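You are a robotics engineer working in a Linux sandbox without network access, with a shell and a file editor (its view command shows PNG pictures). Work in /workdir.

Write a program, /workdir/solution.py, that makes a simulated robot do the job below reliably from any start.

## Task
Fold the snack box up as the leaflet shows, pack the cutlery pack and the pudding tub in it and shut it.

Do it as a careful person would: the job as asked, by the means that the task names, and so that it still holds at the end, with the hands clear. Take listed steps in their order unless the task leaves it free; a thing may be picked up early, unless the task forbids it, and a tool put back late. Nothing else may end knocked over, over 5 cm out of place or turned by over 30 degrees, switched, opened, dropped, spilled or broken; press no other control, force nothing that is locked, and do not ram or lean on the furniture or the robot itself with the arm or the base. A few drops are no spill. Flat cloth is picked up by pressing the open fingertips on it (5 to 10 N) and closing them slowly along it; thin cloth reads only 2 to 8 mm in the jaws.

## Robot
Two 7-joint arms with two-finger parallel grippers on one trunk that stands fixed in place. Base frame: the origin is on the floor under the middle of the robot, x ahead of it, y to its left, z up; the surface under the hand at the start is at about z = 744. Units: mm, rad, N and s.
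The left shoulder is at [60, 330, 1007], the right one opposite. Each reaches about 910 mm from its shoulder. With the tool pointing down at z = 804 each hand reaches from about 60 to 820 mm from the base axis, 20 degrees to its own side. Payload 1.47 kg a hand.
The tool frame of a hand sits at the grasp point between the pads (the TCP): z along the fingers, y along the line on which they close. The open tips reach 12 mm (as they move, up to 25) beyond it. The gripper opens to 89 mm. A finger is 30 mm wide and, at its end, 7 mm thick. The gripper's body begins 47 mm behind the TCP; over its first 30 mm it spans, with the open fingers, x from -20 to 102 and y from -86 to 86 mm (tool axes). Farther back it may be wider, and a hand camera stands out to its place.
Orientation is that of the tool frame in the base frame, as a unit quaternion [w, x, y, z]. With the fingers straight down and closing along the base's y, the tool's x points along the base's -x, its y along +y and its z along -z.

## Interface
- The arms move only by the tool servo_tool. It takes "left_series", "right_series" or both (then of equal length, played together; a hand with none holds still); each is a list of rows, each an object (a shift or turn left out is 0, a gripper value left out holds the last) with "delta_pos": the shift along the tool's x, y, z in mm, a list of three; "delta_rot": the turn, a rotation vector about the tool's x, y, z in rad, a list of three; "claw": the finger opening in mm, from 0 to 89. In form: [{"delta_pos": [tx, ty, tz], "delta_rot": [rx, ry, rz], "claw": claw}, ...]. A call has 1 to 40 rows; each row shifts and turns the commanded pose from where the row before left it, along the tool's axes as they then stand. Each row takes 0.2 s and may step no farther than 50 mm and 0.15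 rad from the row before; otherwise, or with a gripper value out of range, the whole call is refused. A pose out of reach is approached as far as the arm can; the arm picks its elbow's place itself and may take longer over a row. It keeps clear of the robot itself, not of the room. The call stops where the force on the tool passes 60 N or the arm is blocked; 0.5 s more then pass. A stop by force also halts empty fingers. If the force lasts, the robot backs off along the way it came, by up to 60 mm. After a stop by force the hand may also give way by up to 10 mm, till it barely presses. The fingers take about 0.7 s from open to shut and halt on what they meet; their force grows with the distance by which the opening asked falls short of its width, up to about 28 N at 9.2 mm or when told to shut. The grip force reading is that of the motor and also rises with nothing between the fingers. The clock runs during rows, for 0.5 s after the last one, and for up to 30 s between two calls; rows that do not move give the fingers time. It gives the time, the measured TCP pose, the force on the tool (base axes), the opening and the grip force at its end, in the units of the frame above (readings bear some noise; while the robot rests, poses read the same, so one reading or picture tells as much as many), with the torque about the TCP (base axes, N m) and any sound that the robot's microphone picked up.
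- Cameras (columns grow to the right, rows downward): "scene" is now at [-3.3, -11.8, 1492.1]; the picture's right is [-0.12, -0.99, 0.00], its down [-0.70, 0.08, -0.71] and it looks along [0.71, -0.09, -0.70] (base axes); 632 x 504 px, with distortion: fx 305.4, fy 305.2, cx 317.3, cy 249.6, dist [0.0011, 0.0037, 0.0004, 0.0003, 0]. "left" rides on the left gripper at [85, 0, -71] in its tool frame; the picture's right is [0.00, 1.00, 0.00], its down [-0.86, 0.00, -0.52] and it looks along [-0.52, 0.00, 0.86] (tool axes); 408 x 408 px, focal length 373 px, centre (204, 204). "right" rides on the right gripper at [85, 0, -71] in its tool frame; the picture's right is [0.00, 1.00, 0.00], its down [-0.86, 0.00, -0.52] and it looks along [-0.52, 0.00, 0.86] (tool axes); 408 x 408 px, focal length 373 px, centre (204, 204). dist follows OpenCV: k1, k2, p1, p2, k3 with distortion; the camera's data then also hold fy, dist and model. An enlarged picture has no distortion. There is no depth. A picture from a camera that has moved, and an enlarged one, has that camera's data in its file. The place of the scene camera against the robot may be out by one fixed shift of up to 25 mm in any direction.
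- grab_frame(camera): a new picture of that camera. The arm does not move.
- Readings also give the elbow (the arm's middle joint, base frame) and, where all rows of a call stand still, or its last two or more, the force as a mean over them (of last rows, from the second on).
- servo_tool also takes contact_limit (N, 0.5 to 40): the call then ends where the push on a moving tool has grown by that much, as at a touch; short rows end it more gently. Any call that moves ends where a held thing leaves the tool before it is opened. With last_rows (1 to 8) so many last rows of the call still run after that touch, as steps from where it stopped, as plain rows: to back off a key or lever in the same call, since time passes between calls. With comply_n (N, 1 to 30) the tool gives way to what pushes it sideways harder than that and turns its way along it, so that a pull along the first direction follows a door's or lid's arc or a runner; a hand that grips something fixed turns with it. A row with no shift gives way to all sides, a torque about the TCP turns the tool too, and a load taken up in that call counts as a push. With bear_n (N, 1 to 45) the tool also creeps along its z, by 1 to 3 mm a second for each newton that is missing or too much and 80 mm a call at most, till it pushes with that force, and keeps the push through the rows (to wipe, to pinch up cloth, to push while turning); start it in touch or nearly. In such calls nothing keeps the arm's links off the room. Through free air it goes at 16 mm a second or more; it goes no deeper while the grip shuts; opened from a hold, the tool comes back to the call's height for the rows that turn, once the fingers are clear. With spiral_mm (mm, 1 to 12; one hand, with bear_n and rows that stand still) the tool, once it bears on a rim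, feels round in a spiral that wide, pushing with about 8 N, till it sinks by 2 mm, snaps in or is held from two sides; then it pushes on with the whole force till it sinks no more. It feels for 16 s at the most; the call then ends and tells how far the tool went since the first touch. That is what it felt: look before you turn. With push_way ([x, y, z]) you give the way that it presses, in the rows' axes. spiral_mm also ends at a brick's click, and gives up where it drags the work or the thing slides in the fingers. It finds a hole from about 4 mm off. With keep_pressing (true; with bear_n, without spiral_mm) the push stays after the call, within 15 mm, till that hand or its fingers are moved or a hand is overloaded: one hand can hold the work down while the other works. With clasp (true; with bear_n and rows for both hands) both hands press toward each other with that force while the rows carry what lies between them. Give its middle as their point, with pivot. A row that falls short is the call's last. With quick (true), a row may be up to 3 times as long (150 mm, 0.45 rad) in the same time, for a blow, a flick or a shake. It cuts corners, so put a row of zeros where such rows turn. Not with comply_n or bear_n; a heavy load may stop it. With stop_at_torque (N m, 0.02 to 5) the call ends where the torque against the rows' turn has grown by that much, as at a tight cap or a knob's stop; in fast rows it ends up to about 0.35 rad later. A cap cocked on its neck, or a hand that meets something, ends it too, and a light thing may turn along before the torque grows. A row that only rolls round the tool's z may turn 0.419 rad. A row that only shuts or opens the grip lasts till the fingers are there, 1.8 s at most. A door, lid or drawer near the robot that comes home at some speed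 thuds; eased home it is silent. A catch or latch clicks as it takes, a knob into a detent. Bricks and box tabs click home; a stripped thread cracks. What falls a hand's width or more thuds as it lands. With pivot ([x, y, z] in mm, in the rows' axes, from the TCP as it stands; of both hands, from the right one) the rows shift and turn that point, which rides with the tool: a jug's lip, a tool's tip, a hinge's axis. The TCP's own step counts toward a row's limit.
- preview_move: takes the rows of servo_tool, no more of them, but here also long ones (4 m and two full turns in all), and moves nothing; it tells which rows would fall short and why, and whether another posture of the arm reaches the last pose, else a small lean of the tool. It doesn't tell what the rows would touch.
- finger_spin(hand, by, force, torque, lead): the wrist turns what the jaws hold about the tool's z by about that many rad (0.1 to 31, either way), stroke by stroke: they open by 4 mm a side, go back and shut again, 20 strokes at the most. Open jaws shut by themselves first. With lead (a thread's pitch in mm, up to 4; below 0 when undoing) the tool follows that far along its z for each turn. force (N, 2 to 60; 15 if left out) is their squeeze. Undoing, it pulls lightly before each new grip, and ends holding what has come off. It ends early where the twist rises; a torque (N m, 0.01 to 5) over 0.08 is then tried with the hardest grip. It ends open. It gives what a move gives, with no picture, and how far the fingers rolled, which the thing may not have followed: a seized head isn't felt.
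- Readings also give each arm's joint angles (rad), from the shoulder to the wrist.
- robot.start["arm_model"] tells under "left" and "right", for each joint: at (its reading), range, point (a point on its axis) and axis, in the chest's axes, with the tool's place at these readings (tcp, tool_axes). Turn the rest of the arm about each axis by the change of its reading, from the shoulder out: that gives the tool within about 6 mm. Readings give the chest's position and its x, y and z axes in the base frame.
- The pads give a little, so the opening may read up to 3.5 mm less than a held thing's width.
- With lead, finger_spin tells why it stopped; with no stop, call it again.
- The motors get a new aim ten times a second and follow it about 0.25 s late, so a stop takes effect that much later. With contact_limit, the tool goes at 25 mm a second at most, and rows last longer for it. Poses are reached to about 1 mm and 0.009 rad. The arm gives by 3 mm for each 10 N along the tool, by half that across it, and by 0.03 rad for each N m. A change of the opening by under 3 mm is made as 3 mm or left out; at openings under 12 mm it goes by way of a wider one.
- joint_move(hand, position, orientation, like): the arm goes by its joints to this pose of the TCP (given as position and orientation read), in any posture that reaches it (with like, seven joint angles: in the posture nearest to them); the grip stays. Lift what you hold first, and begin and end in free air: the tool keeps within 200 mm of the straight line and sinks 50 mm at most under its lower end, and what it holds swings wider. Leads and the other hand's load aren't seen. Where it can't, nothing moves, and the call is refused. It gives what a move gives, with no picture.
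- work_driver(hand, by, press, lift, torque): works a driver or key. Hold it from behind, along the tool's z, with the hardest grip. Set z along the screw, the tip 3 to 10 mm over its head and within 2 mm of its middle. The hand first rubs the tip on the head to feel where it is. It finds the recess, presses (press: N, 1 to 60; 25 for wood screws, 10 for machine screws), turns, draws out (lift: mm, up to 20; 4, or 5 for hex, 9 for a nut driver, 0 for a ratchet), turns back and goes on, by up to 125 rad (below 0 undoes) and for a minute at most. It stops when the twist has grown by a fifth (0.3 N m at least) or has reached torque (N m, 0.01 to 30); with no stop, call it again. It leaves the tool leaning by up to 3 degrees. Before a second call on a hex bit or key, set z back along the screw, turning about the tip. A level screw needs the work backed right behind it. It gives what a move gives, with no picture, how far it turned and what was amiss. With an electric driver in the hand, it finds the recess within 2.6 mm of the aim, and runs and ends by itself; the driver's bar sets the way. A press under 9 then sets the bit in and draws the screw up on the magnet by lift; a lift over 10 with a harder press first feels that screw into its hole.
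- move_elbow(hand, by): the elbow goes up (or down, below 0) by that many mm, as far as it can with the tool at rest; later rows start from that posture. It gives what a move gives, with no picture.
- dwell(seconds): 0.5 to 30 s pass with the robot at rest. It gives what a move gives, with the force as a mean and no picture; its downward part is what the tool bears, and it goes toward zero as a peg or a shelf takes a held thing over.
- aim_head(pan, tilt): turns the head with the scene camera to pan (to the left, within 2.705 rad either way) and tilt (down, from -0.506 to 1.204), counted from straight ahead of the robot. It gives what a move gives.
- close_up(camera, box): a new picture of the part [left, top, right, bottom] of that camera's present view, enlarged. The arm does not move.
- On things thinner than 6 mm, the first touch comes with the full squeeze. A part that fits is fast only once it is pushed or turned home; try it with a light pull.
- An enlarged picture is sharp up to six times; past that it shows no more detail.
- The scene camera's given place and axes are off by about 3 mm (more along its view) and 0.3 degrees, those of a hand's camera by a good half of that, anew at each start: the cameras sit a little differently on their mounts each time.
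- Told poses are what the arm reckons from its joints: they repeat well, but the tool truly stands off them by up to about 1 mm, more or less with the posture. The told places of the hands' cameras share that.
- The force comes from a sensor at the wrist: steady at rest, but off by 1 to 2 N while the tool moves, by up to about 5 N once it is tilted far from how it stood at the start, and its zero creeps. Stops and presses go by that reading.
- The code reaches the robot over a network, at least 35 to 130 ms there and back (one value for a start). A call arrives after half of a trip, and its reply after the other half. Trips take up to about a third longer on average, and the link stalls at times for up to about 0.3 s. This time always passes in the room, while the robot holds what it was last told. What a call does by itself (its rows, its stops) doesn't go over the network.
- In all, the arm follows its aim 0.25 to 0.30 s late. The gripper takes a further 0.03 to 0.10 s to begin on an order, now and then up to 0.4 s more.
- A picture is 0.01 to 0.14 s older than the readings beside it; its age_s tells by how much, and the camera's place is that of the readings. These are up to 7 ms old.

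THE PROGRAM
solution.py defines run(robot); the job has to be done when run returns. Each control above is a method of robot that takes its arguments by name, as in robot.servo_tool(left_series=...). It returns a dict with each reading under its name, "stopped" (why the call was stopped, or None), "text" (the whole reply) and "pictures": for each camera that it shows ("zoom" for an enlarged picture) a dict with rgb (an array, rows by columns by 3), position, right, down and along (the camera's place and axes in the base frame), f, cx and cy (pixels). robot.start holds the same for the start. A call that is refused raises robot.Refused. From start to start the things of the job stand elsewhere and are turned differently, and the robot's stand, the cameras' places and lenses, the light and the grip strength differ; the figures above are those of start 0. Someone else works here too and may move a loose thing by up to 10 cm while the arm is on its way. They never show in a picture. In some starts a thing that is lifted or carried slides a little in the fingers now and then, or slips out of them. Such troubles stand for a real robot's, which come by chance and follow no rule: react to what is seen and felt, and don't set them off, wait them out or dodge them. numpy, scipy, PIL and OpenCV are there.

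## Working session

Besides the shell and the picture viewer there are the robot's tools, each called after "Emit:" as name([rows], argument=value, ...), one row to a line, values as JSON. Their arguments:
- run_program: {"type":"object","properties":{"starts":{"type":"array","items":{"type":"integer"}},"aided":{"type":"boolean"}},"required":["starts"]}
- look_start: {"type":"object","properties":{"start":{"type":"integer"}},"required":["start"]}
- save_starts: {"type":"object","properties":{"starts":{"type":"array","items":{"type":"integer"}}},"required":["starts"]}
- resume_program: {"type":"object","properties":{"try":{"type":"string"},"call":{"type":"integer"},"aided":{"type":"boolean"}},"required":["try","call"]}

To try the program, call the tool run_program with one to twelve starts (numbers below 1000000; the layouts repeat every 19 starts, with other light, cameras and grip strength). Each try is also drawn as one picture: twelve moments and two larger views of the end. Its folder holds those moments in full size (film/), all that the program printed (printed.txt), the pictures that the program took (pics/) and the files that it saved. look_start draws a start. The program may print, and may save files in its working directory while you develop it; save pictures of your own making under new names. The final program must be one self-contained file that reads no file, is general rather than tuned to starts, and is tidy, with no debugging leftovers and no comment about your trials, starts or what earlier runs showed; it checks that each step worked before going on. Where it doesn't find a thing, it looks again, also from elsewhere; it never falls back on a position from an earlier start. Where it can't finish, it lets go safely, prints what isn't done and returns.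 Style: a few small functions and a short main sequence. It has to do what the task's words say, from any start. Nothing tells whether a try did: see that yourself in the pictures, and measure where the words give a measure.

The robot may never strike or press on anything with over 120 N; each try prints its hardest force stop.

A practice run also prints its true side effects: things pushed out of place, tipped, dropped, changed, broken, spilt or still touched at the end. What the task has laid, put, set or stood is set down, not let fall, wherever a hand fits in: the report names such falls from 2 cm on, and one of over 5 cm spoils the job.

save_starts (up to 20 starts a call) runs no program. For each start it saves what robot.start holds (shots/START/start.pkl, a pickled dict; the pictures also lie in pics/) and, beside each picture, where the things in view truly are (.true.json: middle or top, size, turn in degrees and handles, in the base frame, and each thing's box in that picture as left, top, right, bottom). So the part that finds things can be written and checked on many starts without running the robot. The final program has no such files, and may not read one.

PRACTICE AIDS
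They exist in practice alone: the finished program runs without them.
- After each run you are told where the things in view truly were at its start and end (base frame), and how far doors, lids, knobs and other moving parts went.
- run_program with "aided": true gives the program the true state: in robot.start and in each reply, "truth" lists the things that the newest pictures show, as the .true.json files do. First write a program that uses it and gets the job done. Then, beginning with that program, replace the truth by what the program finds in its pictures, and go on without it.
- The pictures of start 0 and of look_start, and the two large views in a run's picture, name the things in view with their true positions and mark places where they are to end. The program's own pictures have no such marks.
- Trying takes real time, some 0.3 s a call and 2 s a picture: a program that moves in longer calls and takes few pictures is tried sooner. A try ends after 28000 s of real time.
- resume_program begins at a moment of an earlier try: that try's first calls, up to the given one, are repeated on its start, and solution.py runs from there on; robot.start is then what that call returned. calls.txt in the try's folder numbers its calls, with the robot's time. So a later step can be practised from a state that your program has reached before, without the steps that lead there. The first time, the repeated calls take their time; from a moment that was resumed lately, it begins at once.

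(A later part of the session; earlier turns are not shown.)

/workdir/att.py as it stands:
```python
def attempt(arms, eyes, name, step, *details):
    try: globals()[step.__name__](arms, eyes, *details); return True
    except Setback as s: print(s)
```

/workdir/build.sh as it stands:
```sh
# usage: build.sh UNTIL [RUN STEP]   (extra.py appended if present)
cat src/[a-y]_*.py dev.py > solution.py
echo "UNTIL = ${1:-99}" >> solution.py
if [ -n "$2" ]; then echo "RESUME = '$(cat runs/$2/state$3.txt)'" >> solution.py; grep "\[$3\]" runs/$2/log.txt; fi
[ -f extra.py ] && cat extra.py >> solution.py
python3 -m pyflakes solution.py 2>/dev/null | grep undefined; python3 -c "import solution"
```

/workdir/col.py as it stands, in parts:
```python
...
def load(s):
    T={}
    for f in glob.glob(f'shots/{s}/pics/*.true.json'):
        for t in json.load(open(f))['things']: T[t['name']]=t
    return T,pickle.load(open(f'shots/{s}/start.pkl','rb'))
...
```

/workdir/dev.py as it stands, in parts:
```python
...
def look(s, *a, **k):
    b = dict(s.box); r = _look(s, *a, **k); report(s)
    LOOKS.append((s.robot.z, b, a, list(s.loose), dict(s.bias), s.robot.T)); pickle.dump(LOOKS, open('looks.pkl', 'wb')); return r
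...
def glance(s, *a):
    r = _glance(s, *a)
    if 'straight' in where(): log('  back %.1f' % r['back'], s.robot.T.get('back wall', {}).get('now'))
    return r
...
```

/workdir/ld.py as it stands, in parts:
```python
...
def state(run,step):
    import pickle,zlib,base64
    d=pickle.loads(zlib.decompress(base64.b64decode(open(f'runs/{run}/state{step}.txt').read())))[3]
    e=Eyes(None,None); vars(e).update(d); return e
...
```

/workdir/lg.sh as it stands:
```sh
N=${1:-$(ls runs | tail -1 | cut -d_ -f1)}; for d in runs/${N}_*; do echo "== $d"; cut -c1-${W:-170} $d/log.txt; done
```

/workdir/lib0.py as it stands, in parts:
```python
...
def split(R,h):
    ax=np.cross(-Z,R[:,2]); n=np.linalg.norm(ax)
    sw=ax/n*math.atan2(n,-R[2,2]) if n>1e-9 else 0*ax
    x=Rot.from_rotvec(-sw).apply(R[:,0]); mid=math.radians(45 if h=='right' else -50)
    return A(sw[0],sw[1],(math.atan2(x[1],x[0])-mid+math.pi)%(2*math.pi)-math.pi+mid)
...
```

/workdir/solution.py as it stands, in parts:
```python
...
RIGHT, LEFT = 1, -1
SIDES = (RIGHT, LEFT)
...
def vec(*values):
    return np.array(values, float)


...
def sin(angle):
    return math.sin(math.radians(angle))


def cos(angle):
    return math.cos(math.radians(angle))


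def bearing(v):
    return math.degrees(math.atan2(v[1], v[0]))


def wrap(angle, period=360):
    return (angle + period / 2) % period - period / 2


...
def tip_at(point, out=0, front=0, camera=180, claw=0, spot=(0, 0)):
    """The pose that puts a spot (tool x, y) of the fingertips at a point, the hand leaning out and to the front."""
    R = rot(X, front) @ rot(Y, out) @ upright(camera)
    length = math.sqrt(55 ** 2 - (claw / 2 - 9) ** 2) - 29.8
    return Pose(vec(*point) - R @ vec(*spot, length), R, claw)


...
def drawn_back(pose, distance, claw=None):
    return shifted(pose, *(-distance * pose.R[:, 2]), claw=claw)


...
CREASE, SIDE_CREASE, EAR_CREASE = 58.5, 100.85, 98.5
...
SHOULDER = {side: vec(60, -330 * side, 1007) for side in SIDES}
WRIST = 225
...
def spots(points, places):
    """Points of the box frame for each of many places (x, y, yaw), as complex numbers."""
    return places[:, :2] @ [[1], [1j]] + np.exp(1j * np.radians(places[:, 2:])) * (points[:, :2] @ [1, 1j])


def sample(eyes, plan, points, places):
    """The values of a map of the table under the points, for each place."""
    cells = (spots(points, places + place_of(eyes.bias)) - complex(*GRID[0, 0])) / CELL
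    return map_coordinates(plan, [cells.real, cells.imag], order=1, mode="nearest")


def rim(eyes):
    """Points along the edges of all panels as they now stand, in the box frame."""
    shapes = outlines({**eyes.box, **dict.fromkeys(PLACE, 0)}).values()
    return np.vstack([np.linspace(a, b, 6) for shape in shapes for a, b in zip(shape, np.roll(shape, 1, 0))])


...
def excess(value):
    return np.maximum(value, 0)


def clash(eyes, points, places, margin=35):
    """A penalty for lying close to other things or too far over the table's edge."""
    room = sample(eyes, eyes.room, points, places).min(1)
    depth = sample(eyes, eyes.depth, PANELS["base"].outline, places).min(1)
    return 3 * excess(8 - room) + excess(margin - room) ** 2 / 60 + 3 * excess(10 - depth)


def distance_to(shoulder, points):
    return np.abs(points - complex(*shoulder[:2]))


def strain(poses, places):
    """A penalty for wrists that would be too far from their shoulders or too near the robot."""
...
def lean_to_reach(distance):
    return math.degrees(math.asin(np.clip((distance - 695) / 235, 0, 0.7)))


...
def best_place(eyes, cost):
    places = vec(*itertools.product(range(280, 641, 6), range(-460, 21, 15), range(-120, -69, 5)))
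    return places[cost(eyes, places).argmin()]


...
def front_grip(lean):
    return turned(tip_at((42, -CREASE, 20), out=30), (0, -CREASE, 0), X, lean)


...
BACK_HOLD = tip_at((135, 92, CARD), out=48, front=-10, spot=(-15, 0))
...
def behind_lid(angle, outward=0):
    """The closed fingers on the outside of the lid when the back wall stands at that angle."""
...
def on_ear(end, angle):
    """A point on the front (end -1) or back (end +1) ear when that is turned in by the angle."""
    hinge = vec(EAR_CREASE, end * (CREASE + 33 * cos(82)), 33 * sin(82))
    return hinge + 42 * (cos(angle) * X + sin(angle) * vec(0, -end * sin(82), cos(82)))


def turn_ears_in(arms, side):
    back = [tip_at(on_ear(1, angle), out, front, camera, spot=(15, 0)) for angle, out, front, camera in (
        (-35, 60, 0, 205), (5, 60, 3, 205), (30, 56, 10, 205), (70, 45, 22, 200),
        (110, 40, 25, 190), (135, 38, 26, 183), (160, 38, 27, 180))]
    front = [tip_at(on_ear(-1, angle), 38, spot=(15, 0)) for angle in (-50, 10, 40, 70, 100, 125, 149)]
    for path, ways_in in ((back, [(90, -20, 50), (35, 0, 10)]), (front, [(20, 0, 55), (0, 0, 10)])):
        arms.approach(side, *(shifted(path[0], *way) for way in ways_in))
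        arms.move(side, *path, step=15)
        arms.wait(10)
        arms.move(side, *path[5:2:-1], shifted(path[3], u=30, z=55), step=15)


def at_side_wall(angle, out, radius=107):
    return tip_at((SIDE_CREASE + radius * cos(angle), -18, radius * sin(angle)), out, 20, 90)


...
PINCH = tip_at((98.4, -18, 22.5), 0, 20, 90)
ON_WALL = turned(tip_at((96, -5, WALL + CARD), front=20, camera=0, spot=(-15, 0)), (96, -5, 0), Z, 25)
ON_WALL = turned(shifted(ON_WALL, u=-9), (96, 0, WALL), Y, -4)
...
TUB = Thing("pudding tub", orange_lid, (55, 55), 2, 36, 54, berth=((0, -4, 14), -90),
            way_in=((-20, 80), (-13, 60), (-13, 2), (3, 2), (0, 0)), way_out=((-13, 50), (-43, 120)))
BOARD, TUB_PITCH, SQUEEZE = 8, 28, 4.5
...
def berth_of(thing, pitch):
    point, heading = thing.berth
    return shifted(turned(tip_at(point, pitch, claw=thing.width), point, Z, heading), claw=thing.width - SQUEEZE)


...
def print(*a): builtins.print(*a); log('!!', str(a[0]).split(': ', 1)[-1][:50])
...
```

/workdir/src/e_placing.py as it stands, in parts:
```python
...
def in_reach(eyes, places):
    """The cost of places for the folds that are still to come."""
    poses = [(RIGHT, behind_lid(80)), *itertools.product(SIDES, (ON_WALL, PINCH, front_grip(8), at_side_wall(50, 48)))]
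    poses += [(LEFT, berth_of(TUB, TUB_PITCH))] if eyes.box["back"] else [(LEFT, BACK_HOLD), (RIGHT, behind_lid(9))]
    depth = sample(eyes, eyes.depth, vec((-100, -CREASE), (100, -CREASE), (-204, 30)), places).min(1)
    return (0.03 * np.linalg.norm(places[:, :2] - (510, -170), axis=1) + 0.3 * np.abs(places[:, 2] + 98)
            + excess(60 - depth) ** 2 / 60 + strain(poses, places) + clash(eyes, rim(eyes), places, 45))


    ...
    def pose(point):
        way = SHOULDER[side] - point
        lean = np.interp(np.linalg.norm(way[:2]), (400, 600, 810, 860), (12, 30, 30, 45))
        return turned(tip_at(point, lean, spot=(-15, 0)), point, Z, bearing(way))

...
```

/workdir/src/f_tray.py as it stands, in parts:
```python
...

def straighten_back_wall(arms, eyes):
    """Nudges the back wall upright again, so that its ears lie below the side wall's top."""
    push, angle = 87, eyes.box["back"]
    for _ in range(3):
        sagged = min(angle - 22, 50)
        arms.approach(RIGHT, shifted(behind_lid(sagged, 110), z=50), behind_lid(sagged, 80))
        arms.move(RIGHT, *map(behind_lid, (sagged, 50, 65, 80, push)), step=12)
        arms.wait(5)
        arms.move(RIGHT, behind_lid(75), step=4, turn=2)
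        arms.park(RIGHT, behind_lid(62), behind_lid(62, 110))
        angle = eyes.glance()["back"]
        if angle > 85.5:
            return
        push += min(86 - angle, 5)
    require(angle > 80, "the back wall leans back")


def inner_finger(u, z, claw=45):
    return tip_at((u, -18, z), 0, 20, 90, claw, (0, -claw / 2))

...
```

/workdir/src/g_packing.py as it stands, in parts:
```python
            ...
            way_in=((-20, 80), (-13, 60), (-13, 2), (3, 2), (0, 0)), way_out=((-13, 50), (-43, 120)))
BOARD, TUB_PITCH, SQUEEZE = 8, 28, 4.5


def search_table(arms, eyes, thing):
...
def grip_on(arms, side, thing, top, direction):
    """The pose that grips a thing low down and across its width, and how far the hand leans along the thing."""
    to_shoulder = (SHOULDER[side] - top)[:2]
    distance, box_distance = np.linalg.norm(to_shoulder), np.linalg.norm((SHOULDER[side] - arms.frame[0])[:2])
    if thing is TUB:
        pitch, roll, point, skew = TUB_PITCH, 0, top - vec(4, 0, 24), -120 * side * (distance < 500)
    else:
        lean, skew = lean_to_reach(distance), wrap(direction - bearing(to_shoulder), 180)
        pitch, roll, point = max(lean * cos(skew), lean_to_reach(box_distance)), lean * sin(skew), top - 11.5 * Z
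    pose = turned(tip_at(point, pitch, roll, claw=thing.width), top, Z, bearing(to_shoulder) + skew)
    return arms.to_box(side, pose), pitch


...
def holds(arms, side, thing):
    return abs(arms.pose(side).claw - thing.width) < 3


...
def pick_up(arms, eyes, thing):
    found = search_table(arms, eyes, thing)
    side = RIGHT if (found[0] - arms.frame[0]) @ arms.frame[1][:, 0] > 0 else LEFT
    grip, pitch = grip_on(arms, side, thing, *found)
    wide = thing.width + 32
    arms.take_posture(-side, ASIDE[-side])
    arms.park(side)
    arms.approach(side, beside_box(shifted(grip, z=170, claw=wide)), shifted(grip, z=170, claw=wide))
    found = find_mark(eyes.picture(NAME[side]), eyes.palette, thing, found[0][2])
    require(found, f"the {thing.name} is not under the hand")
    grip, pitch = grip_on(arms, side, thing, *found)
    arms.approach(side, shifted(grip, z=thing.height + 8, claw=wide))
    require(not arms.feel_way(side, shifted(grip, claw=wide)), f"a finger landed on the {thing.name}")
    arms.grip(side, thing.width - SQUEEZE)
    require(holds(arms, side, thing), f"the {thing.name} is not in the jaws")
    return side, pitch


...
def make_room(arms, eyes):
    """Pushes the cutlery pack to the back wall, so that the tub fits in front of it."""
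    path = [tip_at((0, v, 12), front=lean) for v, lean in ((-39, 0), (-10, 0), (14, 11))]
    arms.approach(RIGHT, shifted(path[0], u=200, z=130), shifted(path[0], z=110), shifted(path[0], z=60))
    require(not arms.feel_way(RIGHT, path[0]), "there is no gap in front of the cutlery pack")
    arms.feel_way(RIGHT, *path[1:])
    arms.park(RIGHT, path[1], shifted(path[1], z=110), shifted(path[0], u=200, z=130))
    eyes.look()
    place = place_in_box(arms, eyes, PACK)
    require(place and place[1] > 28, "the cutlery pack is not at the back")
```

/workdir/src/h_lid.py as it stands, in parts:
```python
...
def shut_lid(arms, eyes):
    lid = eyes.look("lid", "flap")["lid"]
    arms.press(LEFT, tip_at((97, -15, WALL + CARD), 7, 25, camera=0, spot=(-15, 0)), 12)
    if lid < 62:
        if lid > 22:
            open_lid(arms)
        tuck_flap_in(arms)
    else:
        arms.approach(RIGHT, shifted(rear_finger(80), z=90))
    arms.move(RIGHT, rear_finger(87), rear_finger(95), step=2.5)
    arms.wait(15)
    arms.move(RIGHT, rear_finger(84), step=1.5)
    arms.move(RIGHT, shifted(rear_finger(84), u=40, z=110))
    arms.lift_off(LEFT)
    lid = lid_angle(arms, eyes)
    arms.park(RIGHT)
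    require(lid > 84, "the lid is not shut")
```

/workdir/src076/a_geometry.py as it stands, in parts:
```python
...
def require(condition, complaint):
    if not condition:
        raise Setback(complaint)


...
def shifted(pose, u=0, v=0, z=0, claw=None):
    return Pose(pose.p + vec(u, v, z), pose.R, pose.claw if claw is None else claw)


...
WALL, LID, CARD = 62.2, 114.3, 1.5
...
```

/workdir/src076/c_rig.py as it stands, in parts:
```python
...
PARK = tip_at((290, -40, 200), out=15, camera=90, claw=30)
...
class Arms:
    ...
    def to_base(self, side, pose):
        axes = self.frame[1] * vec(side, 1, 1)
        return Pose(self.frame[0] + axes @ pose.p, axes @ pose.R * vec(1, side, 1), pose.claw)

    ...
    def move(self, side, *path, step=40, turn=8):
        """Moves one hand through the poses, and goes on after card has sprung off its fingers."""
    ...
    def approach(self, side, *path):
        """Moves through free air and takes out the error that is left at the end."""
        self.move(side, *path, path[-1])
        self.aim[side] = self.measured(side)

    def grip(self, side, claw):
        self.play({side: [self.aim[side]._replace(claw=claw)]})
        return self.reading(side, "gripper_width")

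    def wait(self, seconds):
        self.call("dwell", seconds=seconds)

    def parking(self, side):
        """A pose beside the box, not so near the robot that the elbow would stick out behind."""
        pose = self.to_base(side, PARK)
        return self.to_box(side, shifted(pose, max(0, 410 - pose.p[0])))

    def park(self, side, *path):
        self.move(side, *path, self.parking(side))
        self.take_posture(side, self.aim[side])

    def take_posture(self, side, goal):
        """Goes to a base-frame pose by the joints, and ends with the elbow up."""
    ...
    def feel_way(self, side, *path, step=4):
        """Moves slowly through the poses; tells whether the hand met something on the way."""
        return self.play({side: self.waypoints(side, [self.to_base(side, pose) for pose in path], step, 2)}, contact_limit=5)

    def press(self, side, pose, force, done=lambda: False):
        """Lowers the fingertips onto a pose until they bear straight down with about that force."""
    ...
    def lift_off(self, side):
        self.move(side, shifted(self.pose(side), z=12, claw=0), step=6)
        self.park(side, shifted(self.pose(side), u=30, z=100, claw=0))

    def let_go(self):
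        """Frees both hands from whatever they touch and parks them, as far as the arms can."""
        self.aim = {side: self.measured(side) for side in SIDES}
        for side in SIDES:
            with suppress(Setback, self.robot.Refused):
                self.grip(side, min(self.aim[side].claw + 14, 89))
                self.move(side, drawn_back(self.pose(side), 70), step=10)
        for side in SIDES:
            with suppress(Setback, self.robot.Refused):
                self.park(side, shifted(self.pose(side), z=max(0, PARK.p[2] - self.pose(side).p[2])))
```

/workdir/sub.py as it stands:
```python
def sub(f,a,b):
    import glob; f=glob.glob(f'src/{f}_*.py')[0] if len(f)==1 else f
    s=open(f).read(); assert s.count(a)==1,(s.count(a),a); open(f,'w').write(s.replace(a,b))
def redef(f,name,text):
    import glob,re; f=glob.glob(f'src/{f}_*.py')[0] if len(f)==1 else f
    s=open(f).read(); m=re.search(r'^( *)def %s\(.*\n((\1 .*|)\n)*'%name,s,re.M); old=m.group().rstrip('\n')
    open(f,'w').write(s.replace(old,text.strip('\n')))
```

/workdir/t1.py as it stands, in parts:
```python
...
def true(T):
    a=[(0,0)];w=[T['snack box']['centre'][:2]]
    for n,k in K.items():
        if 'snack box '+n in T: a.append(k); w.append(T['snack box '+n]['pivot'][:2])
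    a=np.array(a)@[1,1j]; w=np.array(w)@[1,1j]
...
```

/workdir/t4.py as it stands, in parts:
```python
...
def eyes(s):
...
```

View /workdir/m.png

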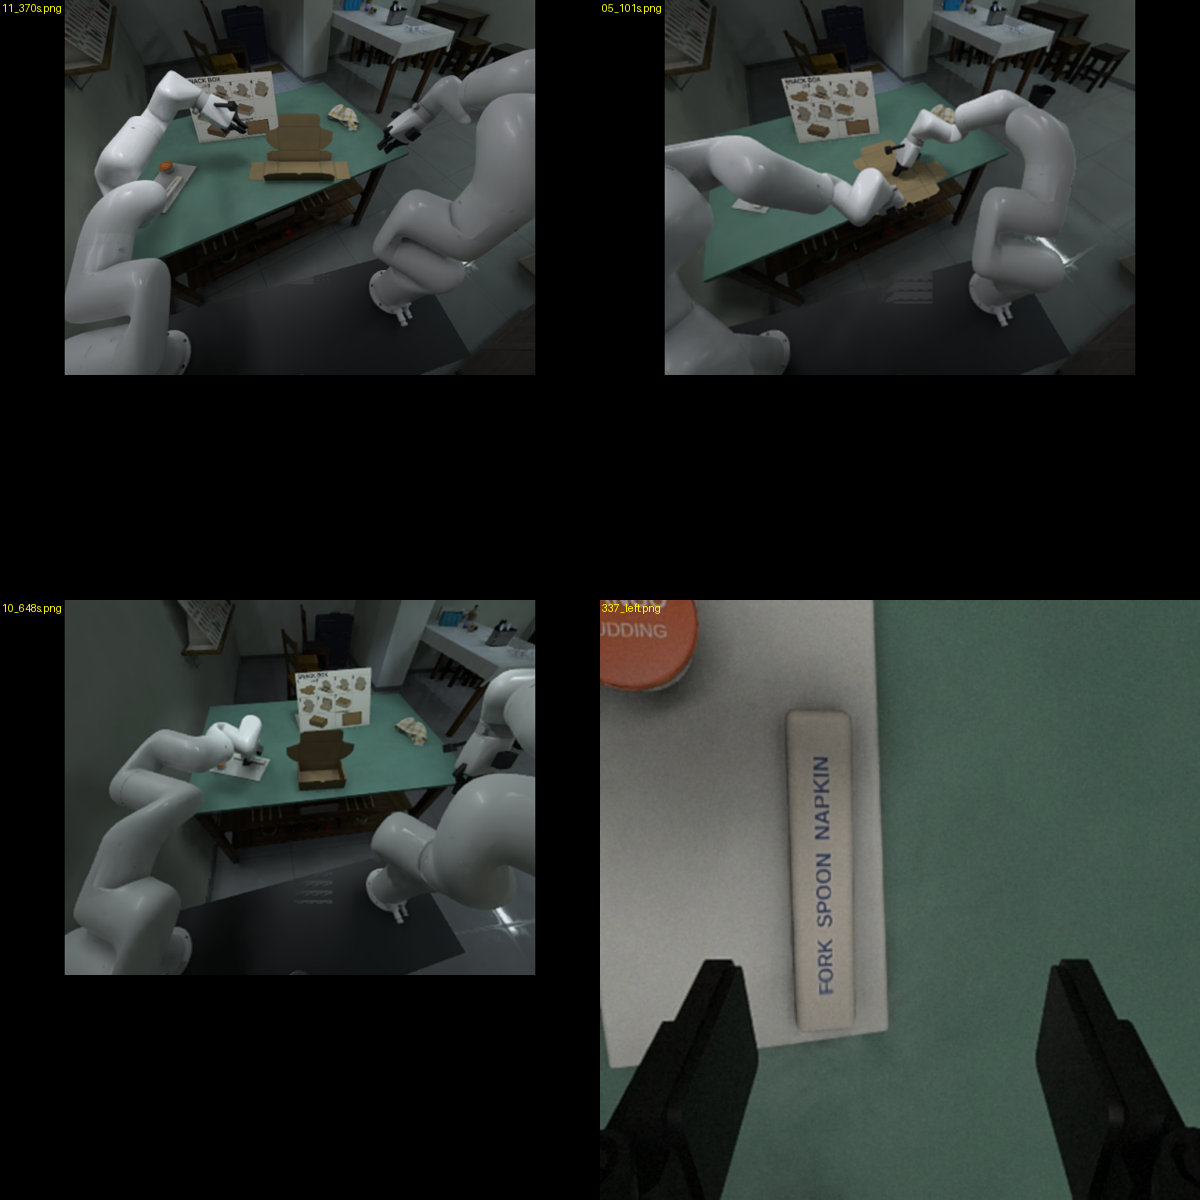

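```bash
cd /workdir; cat ld.py | head -40; python3 - <<'E'
from sub import *
sub('f','''def turn_ears_in(arms, side):
    back = [tip_at(on_ear(1, angle), out, front, camera, spot=(15, 0)) for angle, out, front, camera in (
        (-35, 60, 0, 205), (5, 60, 3, 205), (30, 56, 10, 205), (70, 45, 22, 200),
        (110, 40, 25, 190), (135, 38, 26, 183), (160, 38, 27, 180))]
    front = [tip_at(on_ear(-1, angle), 38, spot=(15, 0)) for angle in (-50, 10, 40, 70, 100, 125, 149)]
    for path, ways_in in ((back, [(90, -20, 50), (35, 0, 10)]), (front, [(20, 0, 55), (0, 0, 10)])):
''','''BACK_EAR_PATH = [tip_at(on_ear(1, angle), out, front, camera, spot=(15, 0)) for angle, out, front, camera in (
    (-35, 60, 0, 205), (5, 60, 3, 205), (30, 56, 10, 205), (70, 45, 22, 200),
    (110, 40, 25, 190), (135, 38, 26, 183), (160, 38, 27, 180))]
FRONT_EAR_PATH = [tip_at(on_ear(-1, angle), 38, spot=(15, 0)) for angle in (-50, 10, 40, 70, 100, 125, 149)]


def turn_ears_in(arms, side):
    for path, ways_in in ((BACK_EAR_PATH, [(90, -20, 50), (35, 0, 10)]), (FRONT_EAR_PATH, [(20, 0, 55), (0, 0, 10)])):
''')
E
sh build.sh; cat > t14.py <<'E'
from ld import *
import solution as S, glob, json, re
from solution import *
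def in2(eyes, places):
    poses = [(RIGHT, behind_lid(80)), *itertools.product(SIDES, (ON_WALL, PINCH, front_grip(8), at_side_wall(50, 48), BACK_EAR_PATH[0]))]
    poses += [(LEFT, berth_of(TUB, TUB_PITCH))] if eyes.box["back"] else [(LEFT, BACK_HOLD), (RIGHT, behind_lid(9))]
    depth = sample(eyes, eyes.depth, vec((-100, -CREASE), (100, -CREASE), (-204, 30)), places).min(1)
    return (0.03 * np.linalg.norm(places[:, :2] - (510, -170), axis=1) + 0.3 * np.abs(places[:, 2] + 98)
            + excess(60 - depth) ** 2 / 60 + strain(poses, places) + clash(eyes, rim(eyes), places, 45))
def reach(side,pose,pl):
    u,v,z=drawn_back(pose,WRIST).p; w=spots(vec((side*u,v)),pl[None])[0,0]
    return round(np.hypot(distance_to(SHOULDER[side],w),744+z-1007))
for d in sorted(glob.glob('runs/08[1]_*')+glob.glob('runs/096_*')):
    try: e=state(d.split('/')[1],7)
    except Exception as x: print(d,x); continue
    a=best_place(e,in_reach); b=best_place(e,in2)
    print(d[5:],a,reach(LEFT,BACK_EAR_PATH[0],a),b,reach(LEFT,BACK_EAR_PATH[0],b),reach(RIGHT,BACK_EAR_PATH[0],b),reach(RIGHT,behind_lid(80),b),in2(e,b[None]).round())
for s in range(39):
    T={t['name']:t for f in glob.glob(f'shots/{s}/pics/*scene.true.json') for t in (lambda j:j if isinstance(j,list) else j['things'])(json.load(open(f)))}
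    if 'cutlery pack' in T:
        t=T['cutlery pack']; ts=(SHOULDER[LEFT]-t['centre'])[:2]; dd=np.linalg.norm(ts); l=lean_to_reach(dd); sk=wrap(t['yaw']-bearing(ts),180)
        if l: print((s,round(dd),round(l*cos(sk)),round(l*sin(sk))),end=' ')
E
python3 t14.py
```

```text
import glob,json
from PIL import Image
exec(''.join(open(f).read() for f in sorted(glob.glob('src/[a-y]_*.py'))))
def pic(f):
    d=json.load(open(f[:-4]+'.json')); d['rgb']=np.array(Image.open(f).convert('RGB')); return d
def state(run,step):
    import pickle,zlib,base64
    d=pickle.loads(zlib.decompress(base64.b64decode(open(f'runs/{run}/state{step}.txt').read())))[3]
    e=Eyes(None,None); vars(e).update(d); return e
def planim(e,marks):
    im=np.zeros((*e.room.shape,3),np.uint8); im[e.depth>0]=(40,90,40); im[e.room<0]=200
    for p,col in zip(marks,((0,150,255),(255,255,0),(255,0,255))):
        z=(spots(rim(e),p[None]+place_of(e.bias))[0]+1000j)/5; im[z.real.astype(int),z.imag.astype(int)]=col
    return im[20:200,40:300][::-1,::-1].copy()
def pal(run,step):
    e=state(run,step); p=object.__new__(Palette); vars(p).update(e.palette[1]); e.palette=p; return e
081_start11 [ 400. -340.  -90.] 549 [ 400. -340.  -90.] 549 580 560 [47.]
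081_start2 [ 508. -175. -100.] 637 [ 508. -175. -100.] 637 537 552 [1.]
081_start5 [ 580. -235.  -95.] 691 [ 580. -235.  -95.] 691 652 661 [6.]
081_start6 [ 508. -175. -100.] 637 [ 508. -175. -100.] 637 537 552 [1.]
081_start7 [ 484. -310. -100.] 665 [ 484. -310. -100.] 665 584 582 [6.]
081_start8 [ 574. -160. -100.] 696 [ 568. -175.  -95.] 663 618 634 [3.]
096_start12 [ 538. -190. -100.] 669 [ 538. -190. -100.] 669 569 585 [2.]
096_start13 [ 508. -280. -100.] 673 [ 508. -280. -100.] 673 586 589 [4.]
096_start14 [ 556. -160. -100.] 679 [ 556. -160. -100.] 679 574 595 [2.]
096_start15 [ 616. -145. -100.] 733 [ 604. -115.  -95.] 686 635 659 [4.]
096_start16 [ 568. -250.  -95.] 685 [ 568. -250.  -95.] 685 647 655 [6.]
096_start17 [ 556. -265. -100.] 710 [ 550. -265.  -95.] 673 639 643 [6.]
096_start18 [ 520. -235. -100.] 667 [ 520. -235. -100.] 667 573 583 [3.]Traceback (most recent call last):
  File "/workdir/t14.py", line 22, in <module>
    if l: print((s,round(dd),round(l*cos(sk)),round(l*sin(sk))),end=' ')
          ~~~~~^^^^^^^^^^^^^^^^^^^^^^^^^^^^^^^^^^^^^^^^^^^^^^^^^^^^^^^^^
TypeError: print() got an unexpected keyword argument 'end'
```

```bash
cd /workdir; python3 - <<'E'
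from ld import *
for s in range(39):
    T={t['name']:t for f in glob.glob(f'shots/{s}/pics/*scene.true.json') for t in (lambda j:j if isinstance(j,list) else j['things'])(json.load(open(f)))}
    if 'cutlery pack' in T:
        t=T['cutlery pack']; ts=(SHOULDER[LEFT]-t['centre'])[:2]; dd=np.linalg.norm(ts); l=lean_to_reach(dd); sk=wrap(t['yaw']-bearing(ts),180)
        if l: print((s,round(dd),round(l*cos(sk)),round(l*sin(sk))),end=' ')
E
```

```text
(0, 725, 6, 4) (7, 806, 28, -1) (11, 735, 5, -8) (12, 702, 1, 1) (17, 755, 2, 15) (18, 706, 2, 1) (19, 725, 6, 4) (26, 806, 28, -2) (30, 735, 5, -8) (31, 702, 1, 1) (36, 755, 2, 15) (37, 706, 2, 1) 
```

```bash
cd /workdir; python3 - <<'E'
from sub import *
sub('e','''    poses = [(RIGHT, behind_lid(80)), *itertools.product(SIDES, (ON_WALL, PINCH, front_grip(8), at_side_wall(50, 48)))]
''','''    either_hand = ON_WALL, PINCH, BACK_EAR_PATH[0], front_grip(8), at_side_wall(50, 48)
    poses = [(RIGHT, behind_lid(80)), *itertools.product(SIDES, either_hand)]
''')
sub('c','''                self.park(side, shifted(self.pose(side), z=max(0, PARK.p[2] - self.pose(side).p[2])))
''','''                self.move(side, shifted(self.pose(side), z=max(0, PARK.p[2] - self.pose(side).p[2])), self.parking(side))
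            with suppress(Setback, self.robot.Refused):
                self.take_posture(side, self.to_base(side, self.parking(side)))
''')
redef('f','straighten_back_wall','''def straighten_back_wall(arms, eyes):
    """Nudges the back wall upright by the lid's corner, so that its ears lie below the side wall's top."""
    def rear_pad(angle, gap=0):
        return tip_at((85, CREASE + 148 * cos(angle) + gap, 148 * sin(angle)), 60, -12, claw=64, spot=(-15, 32))

    push, angle = 92, eyes.box["back"]
    for _ in range(3):
        start, end = rear_pad(angle, 36), rear_pad(88, 32)
        arms.approach(RIGHT, shifted(start, u=110, z=50), shifted(start, u=40, z=25))
        arms.move(RIGHT, start, *map(rear_pad, np.linspace(angle, push, 4)), step=8)
        arms.wait(5)
        arms.move(RIGHT, end, step=4)
        arms.park(RIGHT, shifted(end, u=110, z=50))
        angle = eyes.glance()["back"]
        if angle > 86:
            return
        push += min(89 - angle, 6)
    require(angle > 80, "the back wall leans back")
''')
sub('g','''        pitch, roll, point = max(lean * cos(skew), lean_to_reach(box_distance)), lean * sin(skew), top - 11.5 * Z
''','''        pitch, roll = max(lean * cos(skew), lean_to_reach(box_distance)), lean * sin(skew)
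        point = top - Z * min(11.5, 15 - 23 * abs(sin(roll)))
''')
sub('g','abs(arms.pose(side).claw - thing.width) < 3','-3 < arms.pose(side).claw - thing.width < 5')
sub('g','''    require(not arms.feel_way(side, shifted(grip, claw=wide)), f"a finger landed on the {thing.name}")
''','''    arms.feel_way(side, shifted(grip, claw=wide))
    require(arms.pose(side).p[2] < grip.p[2] + 3, f"a finger landed on the {thing.name}")
''')
sub('h','''    arms.press(LEFT, tip_at((97, -15, WALL + CARD), 7, 25, camera=0, spot=(-15, 0)), 12)
''','''    arms.press(LEFT, TRAY_HOLD, 12)
''')
sub('g','''BOARD, TUB_PITCH, SQUEEZE = 8, 28, 4.5
''','''BOARD, TUB_PITCH, SQUEEZE = 8, 28, 4.5
TRAY_HOLD = tip_at((97, -15, WALL + CARD), 7, 25, camera=0, spot=(-15, 0))
''')
sub('g','''    path = [tip_at((0, v, 12), front=lean) for v, lean in ((-39, 0), (-10, 0), (14, 11))]
''','''    path = [tip_at((0, v, 12), 12, lean, camera=0) for v, lean in ((-39, 0), (-10, 0), (14, 11))]
    arms.press(LEFT, TRAY_HOLD, 8)
''')
sub('g','''shifted(path[0], u=200, z=130))
    eyes.look()
''','''shifted(path[0], u=200, z=130))
    arms.lift_off(LEFT)
    eyes.look()
''')
E
cat att.py - > extra.py <<'E'
VERBOSE=('straighten_back_wall',); PICS=('straighten_back_wall+9','straighten_back_wall+10','straighten_back_wall+11')
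E
sh build.sh 11 096_start14 10
```

```text
#180 t=465 [10] lock the right wall
```

Emit:
resume_program(try="096_start14", call=180, aided=true)

```text
start 14: the program ran to its end; ended at 593 s after 69 calls; force stops 0; side effects: none; picture: runs/097_start14/film.png
truly, at the start (base frame, mm): snack box middle [593.0, -206.0, 749.0], turned -66.0 degrees; cutlery pack middle [722.0, 286.0, 764.0], turned 115.0 degrees; snack box inside top [597.0, -204.0, 750.0], turned -66.0 degrees; pudding tub middle [603.0, 354.0, 774.0], turned 27.0 degrees; snack box left front ear middle [462.0, -128.0, 749.0], turned to -0.0 degrees (shut 90.0, open 0.0); snack box front wall middle [511.0, -242.0, 749.0], turned to 0.0 degrees (shut 90.0, open 0.0); snack box left inner wall middle [512.0, -25.0, 749.0], turned to 0.0 degrees (shut 90.0, open 0.0); snack box left wall top middle [525.0, -55.0, 749.0], turned to 0.0 degrees (shut 90.0, open 0.0); snack box left outer wall middle [539.0, -85.0, 749.0], turned to -0.0 degrees (shut 90.0, open 0.0); snack box right front ear middle [564.0, -355.0, 749.0], turned to -0.0 degrees (shut 90.0, open 0.0); white kitchen board middle [671.0, 299.0, 752.0], turned 27.0 degrees; snack box left back ear middle [622.0, -56.0, 749.0], turned to 0.0 degrees (shut 90.0, open 0.0); snack box back wall middle [675.0, -169.0, 749.0], turned to -0.0 degrees (shut 90.0, open 0.0); snack box right outer wall middle [647.0, -326.0, 749.0], turned to -0.0 degrees (shut 90.0, open 0.0); snack box left lid wing middle [709.0, -26.0, 749.0], turned to 0.0 degrees (shut 90.0, open 0.0); snack box right wall top middle [661.0, -356.0, 749.0], turned to -0.0 degrees (shut 90.0, open 0.0)
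truly, at the end (base frame, mm): snack box middle [557.0, -162.0, 749.0], turned -100.0 degrees; cutlery pack middle [722.0, 286.0, 764.0], turned 115.0 degrees; snack box inside top [561.0, -162.0, 750.0], turned -100.0 degrees; pudding tub middle [603.0, 354.0, 774.0], turned 27.0 degrees; snack box right lid wing middle [595.0, -286.0, 870.0], turned to 1.3 degrees (shut 90.0, open 0.0); snack box left lid wing middle [636.0, -58.0, 870.0], turned to 0.5 degrees (shut 90.0, open 0.0); snack box right wall top middle [539.0, -259.0, 811.0], turned to 88.5 degrees (shut 90.0, open 0.0); snack box left wall top middle [574.0, -64.0, 811.0], turned to 88.3 degrees (shut 90.0, open 0.0); snack box right outer wall middle [539.0, -261.0, 780.0], turned to 89.6 degrees (shut 90.0, open 0.0); snack box left outer wall middle [574.0, -62.0, 780.0], turned to 89.6 degrees (shut 90.0, open 0.0); snack box right inner wall middle [540.0, -256.0, 781.0], turned to 90.8 degrees (shut 90.0, open 0.0); snack box left inner wall middle [573.0, -67.0, 781.0], turned to 91.0 degrees (shut 90.0, open 0.0); snack box left back ear middle [606.0, -70.0, 779.0], turned to 89.5 degrees (shut 90.0, open 0.0); white kitchen board middle [671.0, 299.0, 752.0], turned 27.0 degrees; snack box tuck flap middle [617.0, -172.0, 954.0], turned to -0.0 degrees (shut 90.0, open 0.0); snack box lid middle [616.0, -172.0, 868.0], turned to 0.3 degrees (shut 90.0, open 0.0)
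truly, parts that move: snack box left front ear turns from 90 (shut) to 0 (open) degrees: -0 at the start, -9.5 to 161.2 on the way, 89.5 at the end; snack box front wall turns from 90 (shut) to 0 (open) degrees: 0 at the start, 0 to 142.6 on the way, 88.9 at the end; snack box left inner wall turns from 90 (shut) to 0 (open) degrees: 0 at the start, -0.3 to 105.9 on the way, 91 at the end; snack box left wall top turns from 90 (shut) to 0 (open) degrees: 0 at the start, -0.5 to 103.7 on the way, 88.3 at the end; snack box left outer wall turns from 90 (shut) to 0 (open) degrees: -0 at the start, -0.3 to 90.4 on the way, 89.6 at the end; snack box right front ear turns from 90 (shut) to 0 (open) degrees: -0 at the start, -9.5 to 154.5 on the way, 89.5 at the end; snack box left back ear turns from 90 (shut) to 0 (open) degrees: 0 at the start, -20.4 to 154.8 on the way, 89.5 at the end; snack box back wall turns from 90 (shut) to 0 (open) degrees: -0 at the start, -0 to 96.3 on the way, 89.1 at the end
```

```bash
cd /workdir; sh lg.sh
```

```text
== runs/097_start14
#180 t=0 [10] lock the right wall
   #184 +8 r@117.2,127.8,177.6 w64.1/0N r F0.0,-0.1,0.0 l F-0.5,0.1,1.1 front=87 back=65 Rfe=92 Rbe=92 Lo=43 Lfe=96 Lbe=91
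   #185 +9 r@78.3,25.6,166.6 w64.1/0N r F0.3,0.1,0.2 l F-0.5,-0.3,1.1 back=92
   #187 +10 r F0.2,0.1,0.3 l F-0.6,-0.1,1.2
   #189 +11 r@77.6,67.6,166.6 w64.1/0N r F0.1,0.0,0.4 l F-0.8,0.1,0.9 back=90
   #191 +12 r@290.6,-39.0,199.1 w30.0/0N r F-0.1,-0.0,0.3 l F-0.6,0.3,1.1 Ro=43
   #192 +12 r F-0.0,0.1,0.2 l F-0.4,-0.0,1.6
  back 89.8 89.2
  heard#212 lock_tabs+13 CC [3, 1]
  box 556 -160 -99.6 err -0.5 1.1 0.1 z0.3 back=89 Lo=44/42 Lfe=90/96
#219 t=541 [11] lock the left wall
  heard#241 lock_tabs+13 CC [0, 3]
  box 556 -160 -100.1 err -0.4 1.4 -0.1 z0.3 back=90
END #249 t=593
```

```bash
cd /workdir; sed -i 's/push, angle = 92, eyes/push, angle = 91, eyes/' src/f_tray.py; rm extra.py; sh build.sh
```

```text
(no output)
```

Emit:
run_program(starts=[19,20,22,23,28,29,31,34,36,37], aided=true)

```text
start 19: the program ran to its end; ended at 901 s after 352 calls; force stops 0; side effects: none; picture: runs/098_start19/film.png
truly, at the start (base frame, mm): snack box middle [567.0, -161.0, 745.0], turned -94.0 degrees; cutlery pack middle [766.0, 165.0, 762.0], turned -161.0 degrees; snack box inside top [571.0, -162.0, 746.0], turned -94.0 degrees; pudding tub middle [685.0, 54.0, 772.0], turned 111.0 degrees; snack box right front ear middle [469.0, -279.0, 746.0], turned to -0.0 degrees (shut 90.0, open 0.0); snack box front wall middle [478.0, -154.0, 746.0], turned to -0.0 degrees (shut 90.0, open 0.0); snack box right outer wall middle [556.0, -293.0, 745.0], turned to 0.0 degrees (shut 90.0, open 0.0); snack box right wall top middle [554.0, -326.0, 746.0], turned to -0.0 degrees (shut 90.0, open 0.0); snack box left inner wall middle [582.0, 36.0, 745.0], turned to 0.0 degrees (shut 90.0, open 0.0); snack box left front ear middle [489.0,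 -31.0, 746.0], turned to -0.0 degrees (shut 90.0, open 0.0); snack box right inner wall middle [551.0, -359.0, 746.0], turned to -0.0 degrees (shut 90.0, open 0.0); snack box left wall top middle [580.0, 3.0, 745.0], turned to -0.1 degrees (shut 90.0, open 0.0); snack box left outer wall middle [577.0, -30.0, 745.0], turned to -0.0 degrees (shut 90.0, open 0.0); snack box right back ear middle [645.0, -292.0, 745.0], turned to 0.0 degrees (shut 90.0, open 0.0); snack box back wall middle [656.0, -168.0, 745.0], turned to 0.1 degrees (shut 90.0, open 0.0); snack box left back ear middle [664.0, -44.0, 745.0], turned to 0.0 degrees (shut 90.0, open 0.0)
truly, at the end (base frame, mm): snack box middle [529.0, -218.0, 745.0], turned -98.0 degrees; cutlery pack middle [734.0, 134.0, 761.0], turned -153.0 degrees; snack box inside top [533.0, -219.0, 746.0], turned -98.0 degrees; pudding tub middle [670.0, 12.0, 770.0], turned 119.0 degrees; snack box left inner wall middle [552.0, -48.0, 813.0], turned to 1.2 degrees (shut 90.0, open 0.0); snack box left lid wing middle [616.0, -113.0, 865.0], turned to 0.2 degrees (shut 90.0, open 0.0); snack box left wall top middle [549.0, -71.0, 789.0], turned to 1.2 degrees (shut 90.0, open 0.0); snack box right wall top middle [511.0, -356.0, 797.0], turned to 36.8 degrees (shut 90.0, open 0.0); snack box right lid wing middle [590.0, -342.0, 865.0], turned to -13.8 degrees (shut 90.0, open 0.0); snack box right inner wall middle [515.0, -327.0, 810.0], turned to 70.6 degrees (shut 90.0, open 0.0); snack box left outer wall middle [546.0, -95.0, 767.0], turned to 42.9 degrees (shut 90.0, open 0.0); snack box right outer wall middle [513.0, -337.0, 770.0], turned to 52.0 degrees (shut 90.0, open 0.0); snack box left front ear middle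 [508.0, -119.0, 776.0], turned to 96.4 degrees (shut 90.0, open 0.0); snack box right front ear middle [482.0, -311.0, 776.0], turned to 89.5 degrees (shut 90.0, open 0.0); snack box left back ear middle [580.0, -125.0, 778.0], turned to 88.9 degrees (shut 90.0, open 0.0); snack box right back ear middle [553.0, -320.0, 778.0], turned to 91.2 degrees (shut 90.0, open 0.0)
truly, parts that move: snack box right front ear turns from 90 (shut) to 0 (open) degrees: -0 at the start, -14.2 to 159.5 on the way, 89.5 at the end; snack box front wall turns from 90 (shut) to 0 (open) degrees: -0 at the start, -0 to 145 on the way, 86.7 at the end; snack box right outer wall turns from 90 (shut) to 0 (open) degrees: 0 at the start, 0 to 91 on the way, 52 at the end; snack box right wall top turns from 90 (shut) to 0 (open) degrees: -0 at the start, -0 to 74.8 on the way, 36.8 at the end; snack box left inner wall turns from 90 (shut) to 0 (open) degrees: 0 at the start, -1.3 to 6 on the way, 1.2 at the end; snack box left front ear turns from 90 (shut) to 0 (open) degrees: -0 at the start, -14.2 to 161.9 on the way, 96.4 at the end; snack box right inner wall turns from 90 (shut) to 0 (open) degrees: -0 at the start, -0 to 119.7 on the way, 70.6 at the end; snack box left wall top turns from 90 (shut) to 0 (open) degrees: -0.1 at the start, -2.5 to 6.5 on the way, 1.2 at the end
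Trying to lock the right wall: the tabs did not click.
Trying to lock the right wall: the tabs did not click.
Trying to lock the right wall: the tabs did not click.

start 20: the program ran to its end; ended at 747 s after 338 calls; force stops 0; side effects: none; picture: runs/098_start20/film.png
truly, at the start (base frame, mm): snack box middle [440.0, -171.0, 742.0], turned -68.0 degrees; cutlery pack middle [669.0, 250.0, 757.0], turned -121.0 degrees; snack box inside top [443.0, -169.0, 743.0], turned -68.0 degrees; pudding tub middle [679.0, 113.0, 767.0], turned 151.0 degrees; snack box right back ear middle [567.0, -254.0, 742.0], turned to 0.0 degrees (shut 90.0, open 0.0); snack box back wall middle [523.0, -138.0, 742.0], turned to -0.0 degrees (shut 90.0, open 0.0); snack box right outer wall middle [488.0, -294.0, 742.0], turned to -0.0 degrees (shut 90.0, open 0.0); snack box right wall top middle [501.0, -324.0, 742.0], turned to -0.0 degrees (shut 90.0, open 0.0); snack box right lid wing middle [649.0, -212.0, 742.0], turned to 0.0 degrees (shut 90.0, open 0.0); snack box right inner wall middle [513.0, -355.0, 742.0], turned to 0.0 degrees (shut 90.0, open 0.0); snack box lid middle [605.0, -105.0, 742.0], turned to -0.0 degrees (shut 90.0, open 0.0); snack box right front ear middle [404.0, -319.0, 742.0], turned to -0.0 degrees (shut 90.0, open 0.0); snack box front wall middle [357.0, -204.0, 742.0], turned to 0.0 degrees (shut 90.0, open 0.0); snack box left back ear middle [475.0, -23.0, 742.0], turned to 0.0 degrees (shut 90.0, open 0.0); snack box left outer wall middle [391.0, -48.0, 742.0], turned to -0.0 degrees (shut 90.0, open 0.0); snack box tuck flap middle [684.0, -74.0, 742.0], turned to -0.0 degrees (shut 90.0, open 0.0)
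truly, at the end (base frame, mm): snack box middle [455.0, -167.0, 742.0], turned -112.0 degrees; cutlery pack middle [455.0, -164.0, 751.0], turned 72.0 degrees; snack box inside top [458.0, -169.0, 743.0], turned -112.0 degrees; pudding tub middle [679.0, 113.0, 767.0], turned 151.0 degrees; snack box right lid wing middle [466.0, -297.0, 863.0], turned to 1.3 degrees (shut 90.0, open 0.0); snack box left lid wing middle [553.0, -82.0, 863.0], turned to 0.6 degrees (shut 90.0, open 0.0); snack box right wall top middle [418.0, -259.0, 804.0], turned to 88.3 degrees (shut 90.0, open 0.0); snack box left wall top middle [491.0, -76.0, 804.0], turned to 88.9 degrees (shut 90.0, open 0.0); snack box right outer wall middle [417.0, -261.0, 773.0], turned to 89.6 degrees (shut 90.0, open 0.0); snack box right inner wall middle [419.0, -257.0, 774.0], turned to 91.8 degrees (shut 90.0, open 0.0); snack box tuck flap middle [511.0, -190.0, 947.0], turned to 0.2 degrees (shut 90.0, open 0.0); snack box left outer wall middle [492.0, -74.0, 773.0], turned to 89.6 degrees (shut 90.0, open 0.0); snack box left inner wall middle [490.0, -78.0, 774.0], turned to 90.4 degrees (shut 90.0, open 0.0); snack box lid middle [510.0, -190.0, 861.0], turned to -0.1 degrees (shut 90.0, open 0.0); white kitchen board middle [687.0, 200.0, 745.0], turned 151.0 degrees; snack box back wall middle [509.0, -189.0, 773.0], turned to 89.5 degrees (shut 90.0, open 0.0)
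truly, parts that move: snack box right back ear turns from 90 (shut) to 0 (open) degrees: 0 at the start, -16.6 to 154.1 on the way, 89.5 at the end; snack box back wall turns from 90 (shut) to 0 (open) degrees: -0 at the start, -0 to 93.3 on the way, 89.5 at the end; snack box right outer wall turns from 90 (shut) to 0 (open) degrees: -0 at the start, -0 to 90.4 on the way, 89.6 at the end; snack box right wall top turns from 90 (shut) to 0 (open) degrees: -0 at the start, -0 to 103.4 on the way, 88.3 at the end; snack box right lid wing turns from 90 (shut) to 0 (open) degrees: 0 at the start, 0 to 6.6 on the way, 1.3 at the end; snack box right inner wall turns from 90 (shut) to 0 (open) degrees: 0 at the start, 0 to 103 on the way, 91.8 at the end; snack box lid turns from 90 (shut) to 0 (open) degrees: -0 at the start, -0.3 to 11.4 on the way, -0.1 at the end; snack box right front ear turns from 90 (shut) to 0 (open) degrees: -0 at the start, -0 to 160.6 on the way, 89.5 at the end
Trying to pack the cutlery pack: a finger landed on the cutlery pack.
Trying to make room for the tub: there is no gap in front of the cutlery pack.
Trying to make room for the tub: there is no gap in front of the cutlery pack.
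Trying to make room for the tub: there is no gap in front of the cutlery pack.

start 22: the program ran to its end; ended at 251 s after 152 calls; force stops 0; side effects: none; picture: runs/098_start22/film.png
truly, at the start (base frame, mm): snack box middle [547.0, -224.0, 734.0], turned -104.0 degrees; cutlery pack middle [583.0, 107.0, 750.0], turned -34.0 degrees; snack box inside top [551.0, -225.0, 735.0], turned -104.0 degrees; pudding tub middle [720.0, 110.0, 759.0], turned -122.0 degrees; snack box right front ear middle [432.0, -324.0, 734.0], turned to -0.0 degrees (shut 90.0, open 0.0); snack box front wall middle [461.0, -203.0, 734.0], turned to 0.0 degrees (shut 90.0, open 0.0); snack box right outer wall middle [516.0, -352.0, 734.0], turned to -0.0 degrees (shut 90.0, open 0.0); snack box right wall top middle [508.0, -385.0, 734.0], turned to -0.0 degrees (shut 90.0, open 0.0); white kitchen board middle [634.0, 123.0, 737.0], turned -122.0 degrees; snack box right inner wall middle [500.0, -416.0, 734.0], turned to 0.0 degrees (shut 90.0, open 0.0); snack box left front ear middle [492.0, -82.0, 734.0], turned to -0.0 degrees (shut 90.0, open 0.0); snack box left inner wall middle [595.0, -32.0, 734.0], turned to 0.0 degrees (shut 90.0, open 0.0); snack box right back ear middle [603.0, -366.0, 734.0], turned to 0.0 degrees (shut 90.0, open 0.0); snack box back wall middle [634.0, -245.0, 734.0], turned to -0.0 degrees (shut 90.0, open 0.0); snack box left wall top middle [587.0, -64.0, 734.0], turned to 0.0 degrees (shut 90.0, open 0.0); snack box left outer wall middle [579.0, -96.0, 734.0], turned to -0.0 degrees (shut 90.0, open 0.0)
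truly, at the end (base frame, mm): snack box middle [507.0, -188.0, 735.0], turned -115.0 degrees; cutlery pack middle [581.0, 124.0, 750.0], turned -38.0 degrees; snack box inside top [511.0, -189.0, 736.0], turned -115.0 degrees; pudding tub middle [718.0, 117.0, 759.0], turned -126.0 degrees; white kitchen board middle [633.0, 136.0, 737.0], turned -126.0 degrees; snack box right inner wall middle [423.0, -367.0, 735.0], turned to 0.0 degrees (shut 90.0, open 0.0); snack box right wall top middle [437.0, -337.0, 735.0], turned to 0.0 degrees (shut 90.0, open 0.0); snack box left inner wall middle [591.0, -9.0, 735.0], turned to 0.0 degrees (shut 90.0, open 0.0); snack box right outer wall middle [451.0, -307.0, 735.0], turned to 0.0 degrees (shut 90.0, open 0.0); snack box left wall top middle [577.0, -38.0, 735.0], turned to 0.0 degrees (shut 90.0, open 0.0); snack box right front ear middle [377.0, -264.0, 748.0], turned to 0.0 degrees (shut 90.0, open 0.0); snack box right back ear middle [534.0, -338.0, 735.0], turned to 0.0 degrees (shut 90.0, open 0.0); snack box left front ear middle [483.0, -39.0, 748.0], turned to 0.0 degrees (shut 90.0, open 0.0); snack box left outer wall middle [563.0, -68.0, 735.0], turned to 0.0 degrees (shut 90.0, open 0.0); snack box right lid wing middle [620.0, -369.0, 735.0], turned to 0.0 degrees (shut 90.0, open 0.0); snack box left back ear middle [640.0, -113.0, 735.0], turned to 0.0 degrees (shut 90.0, open 0.0)
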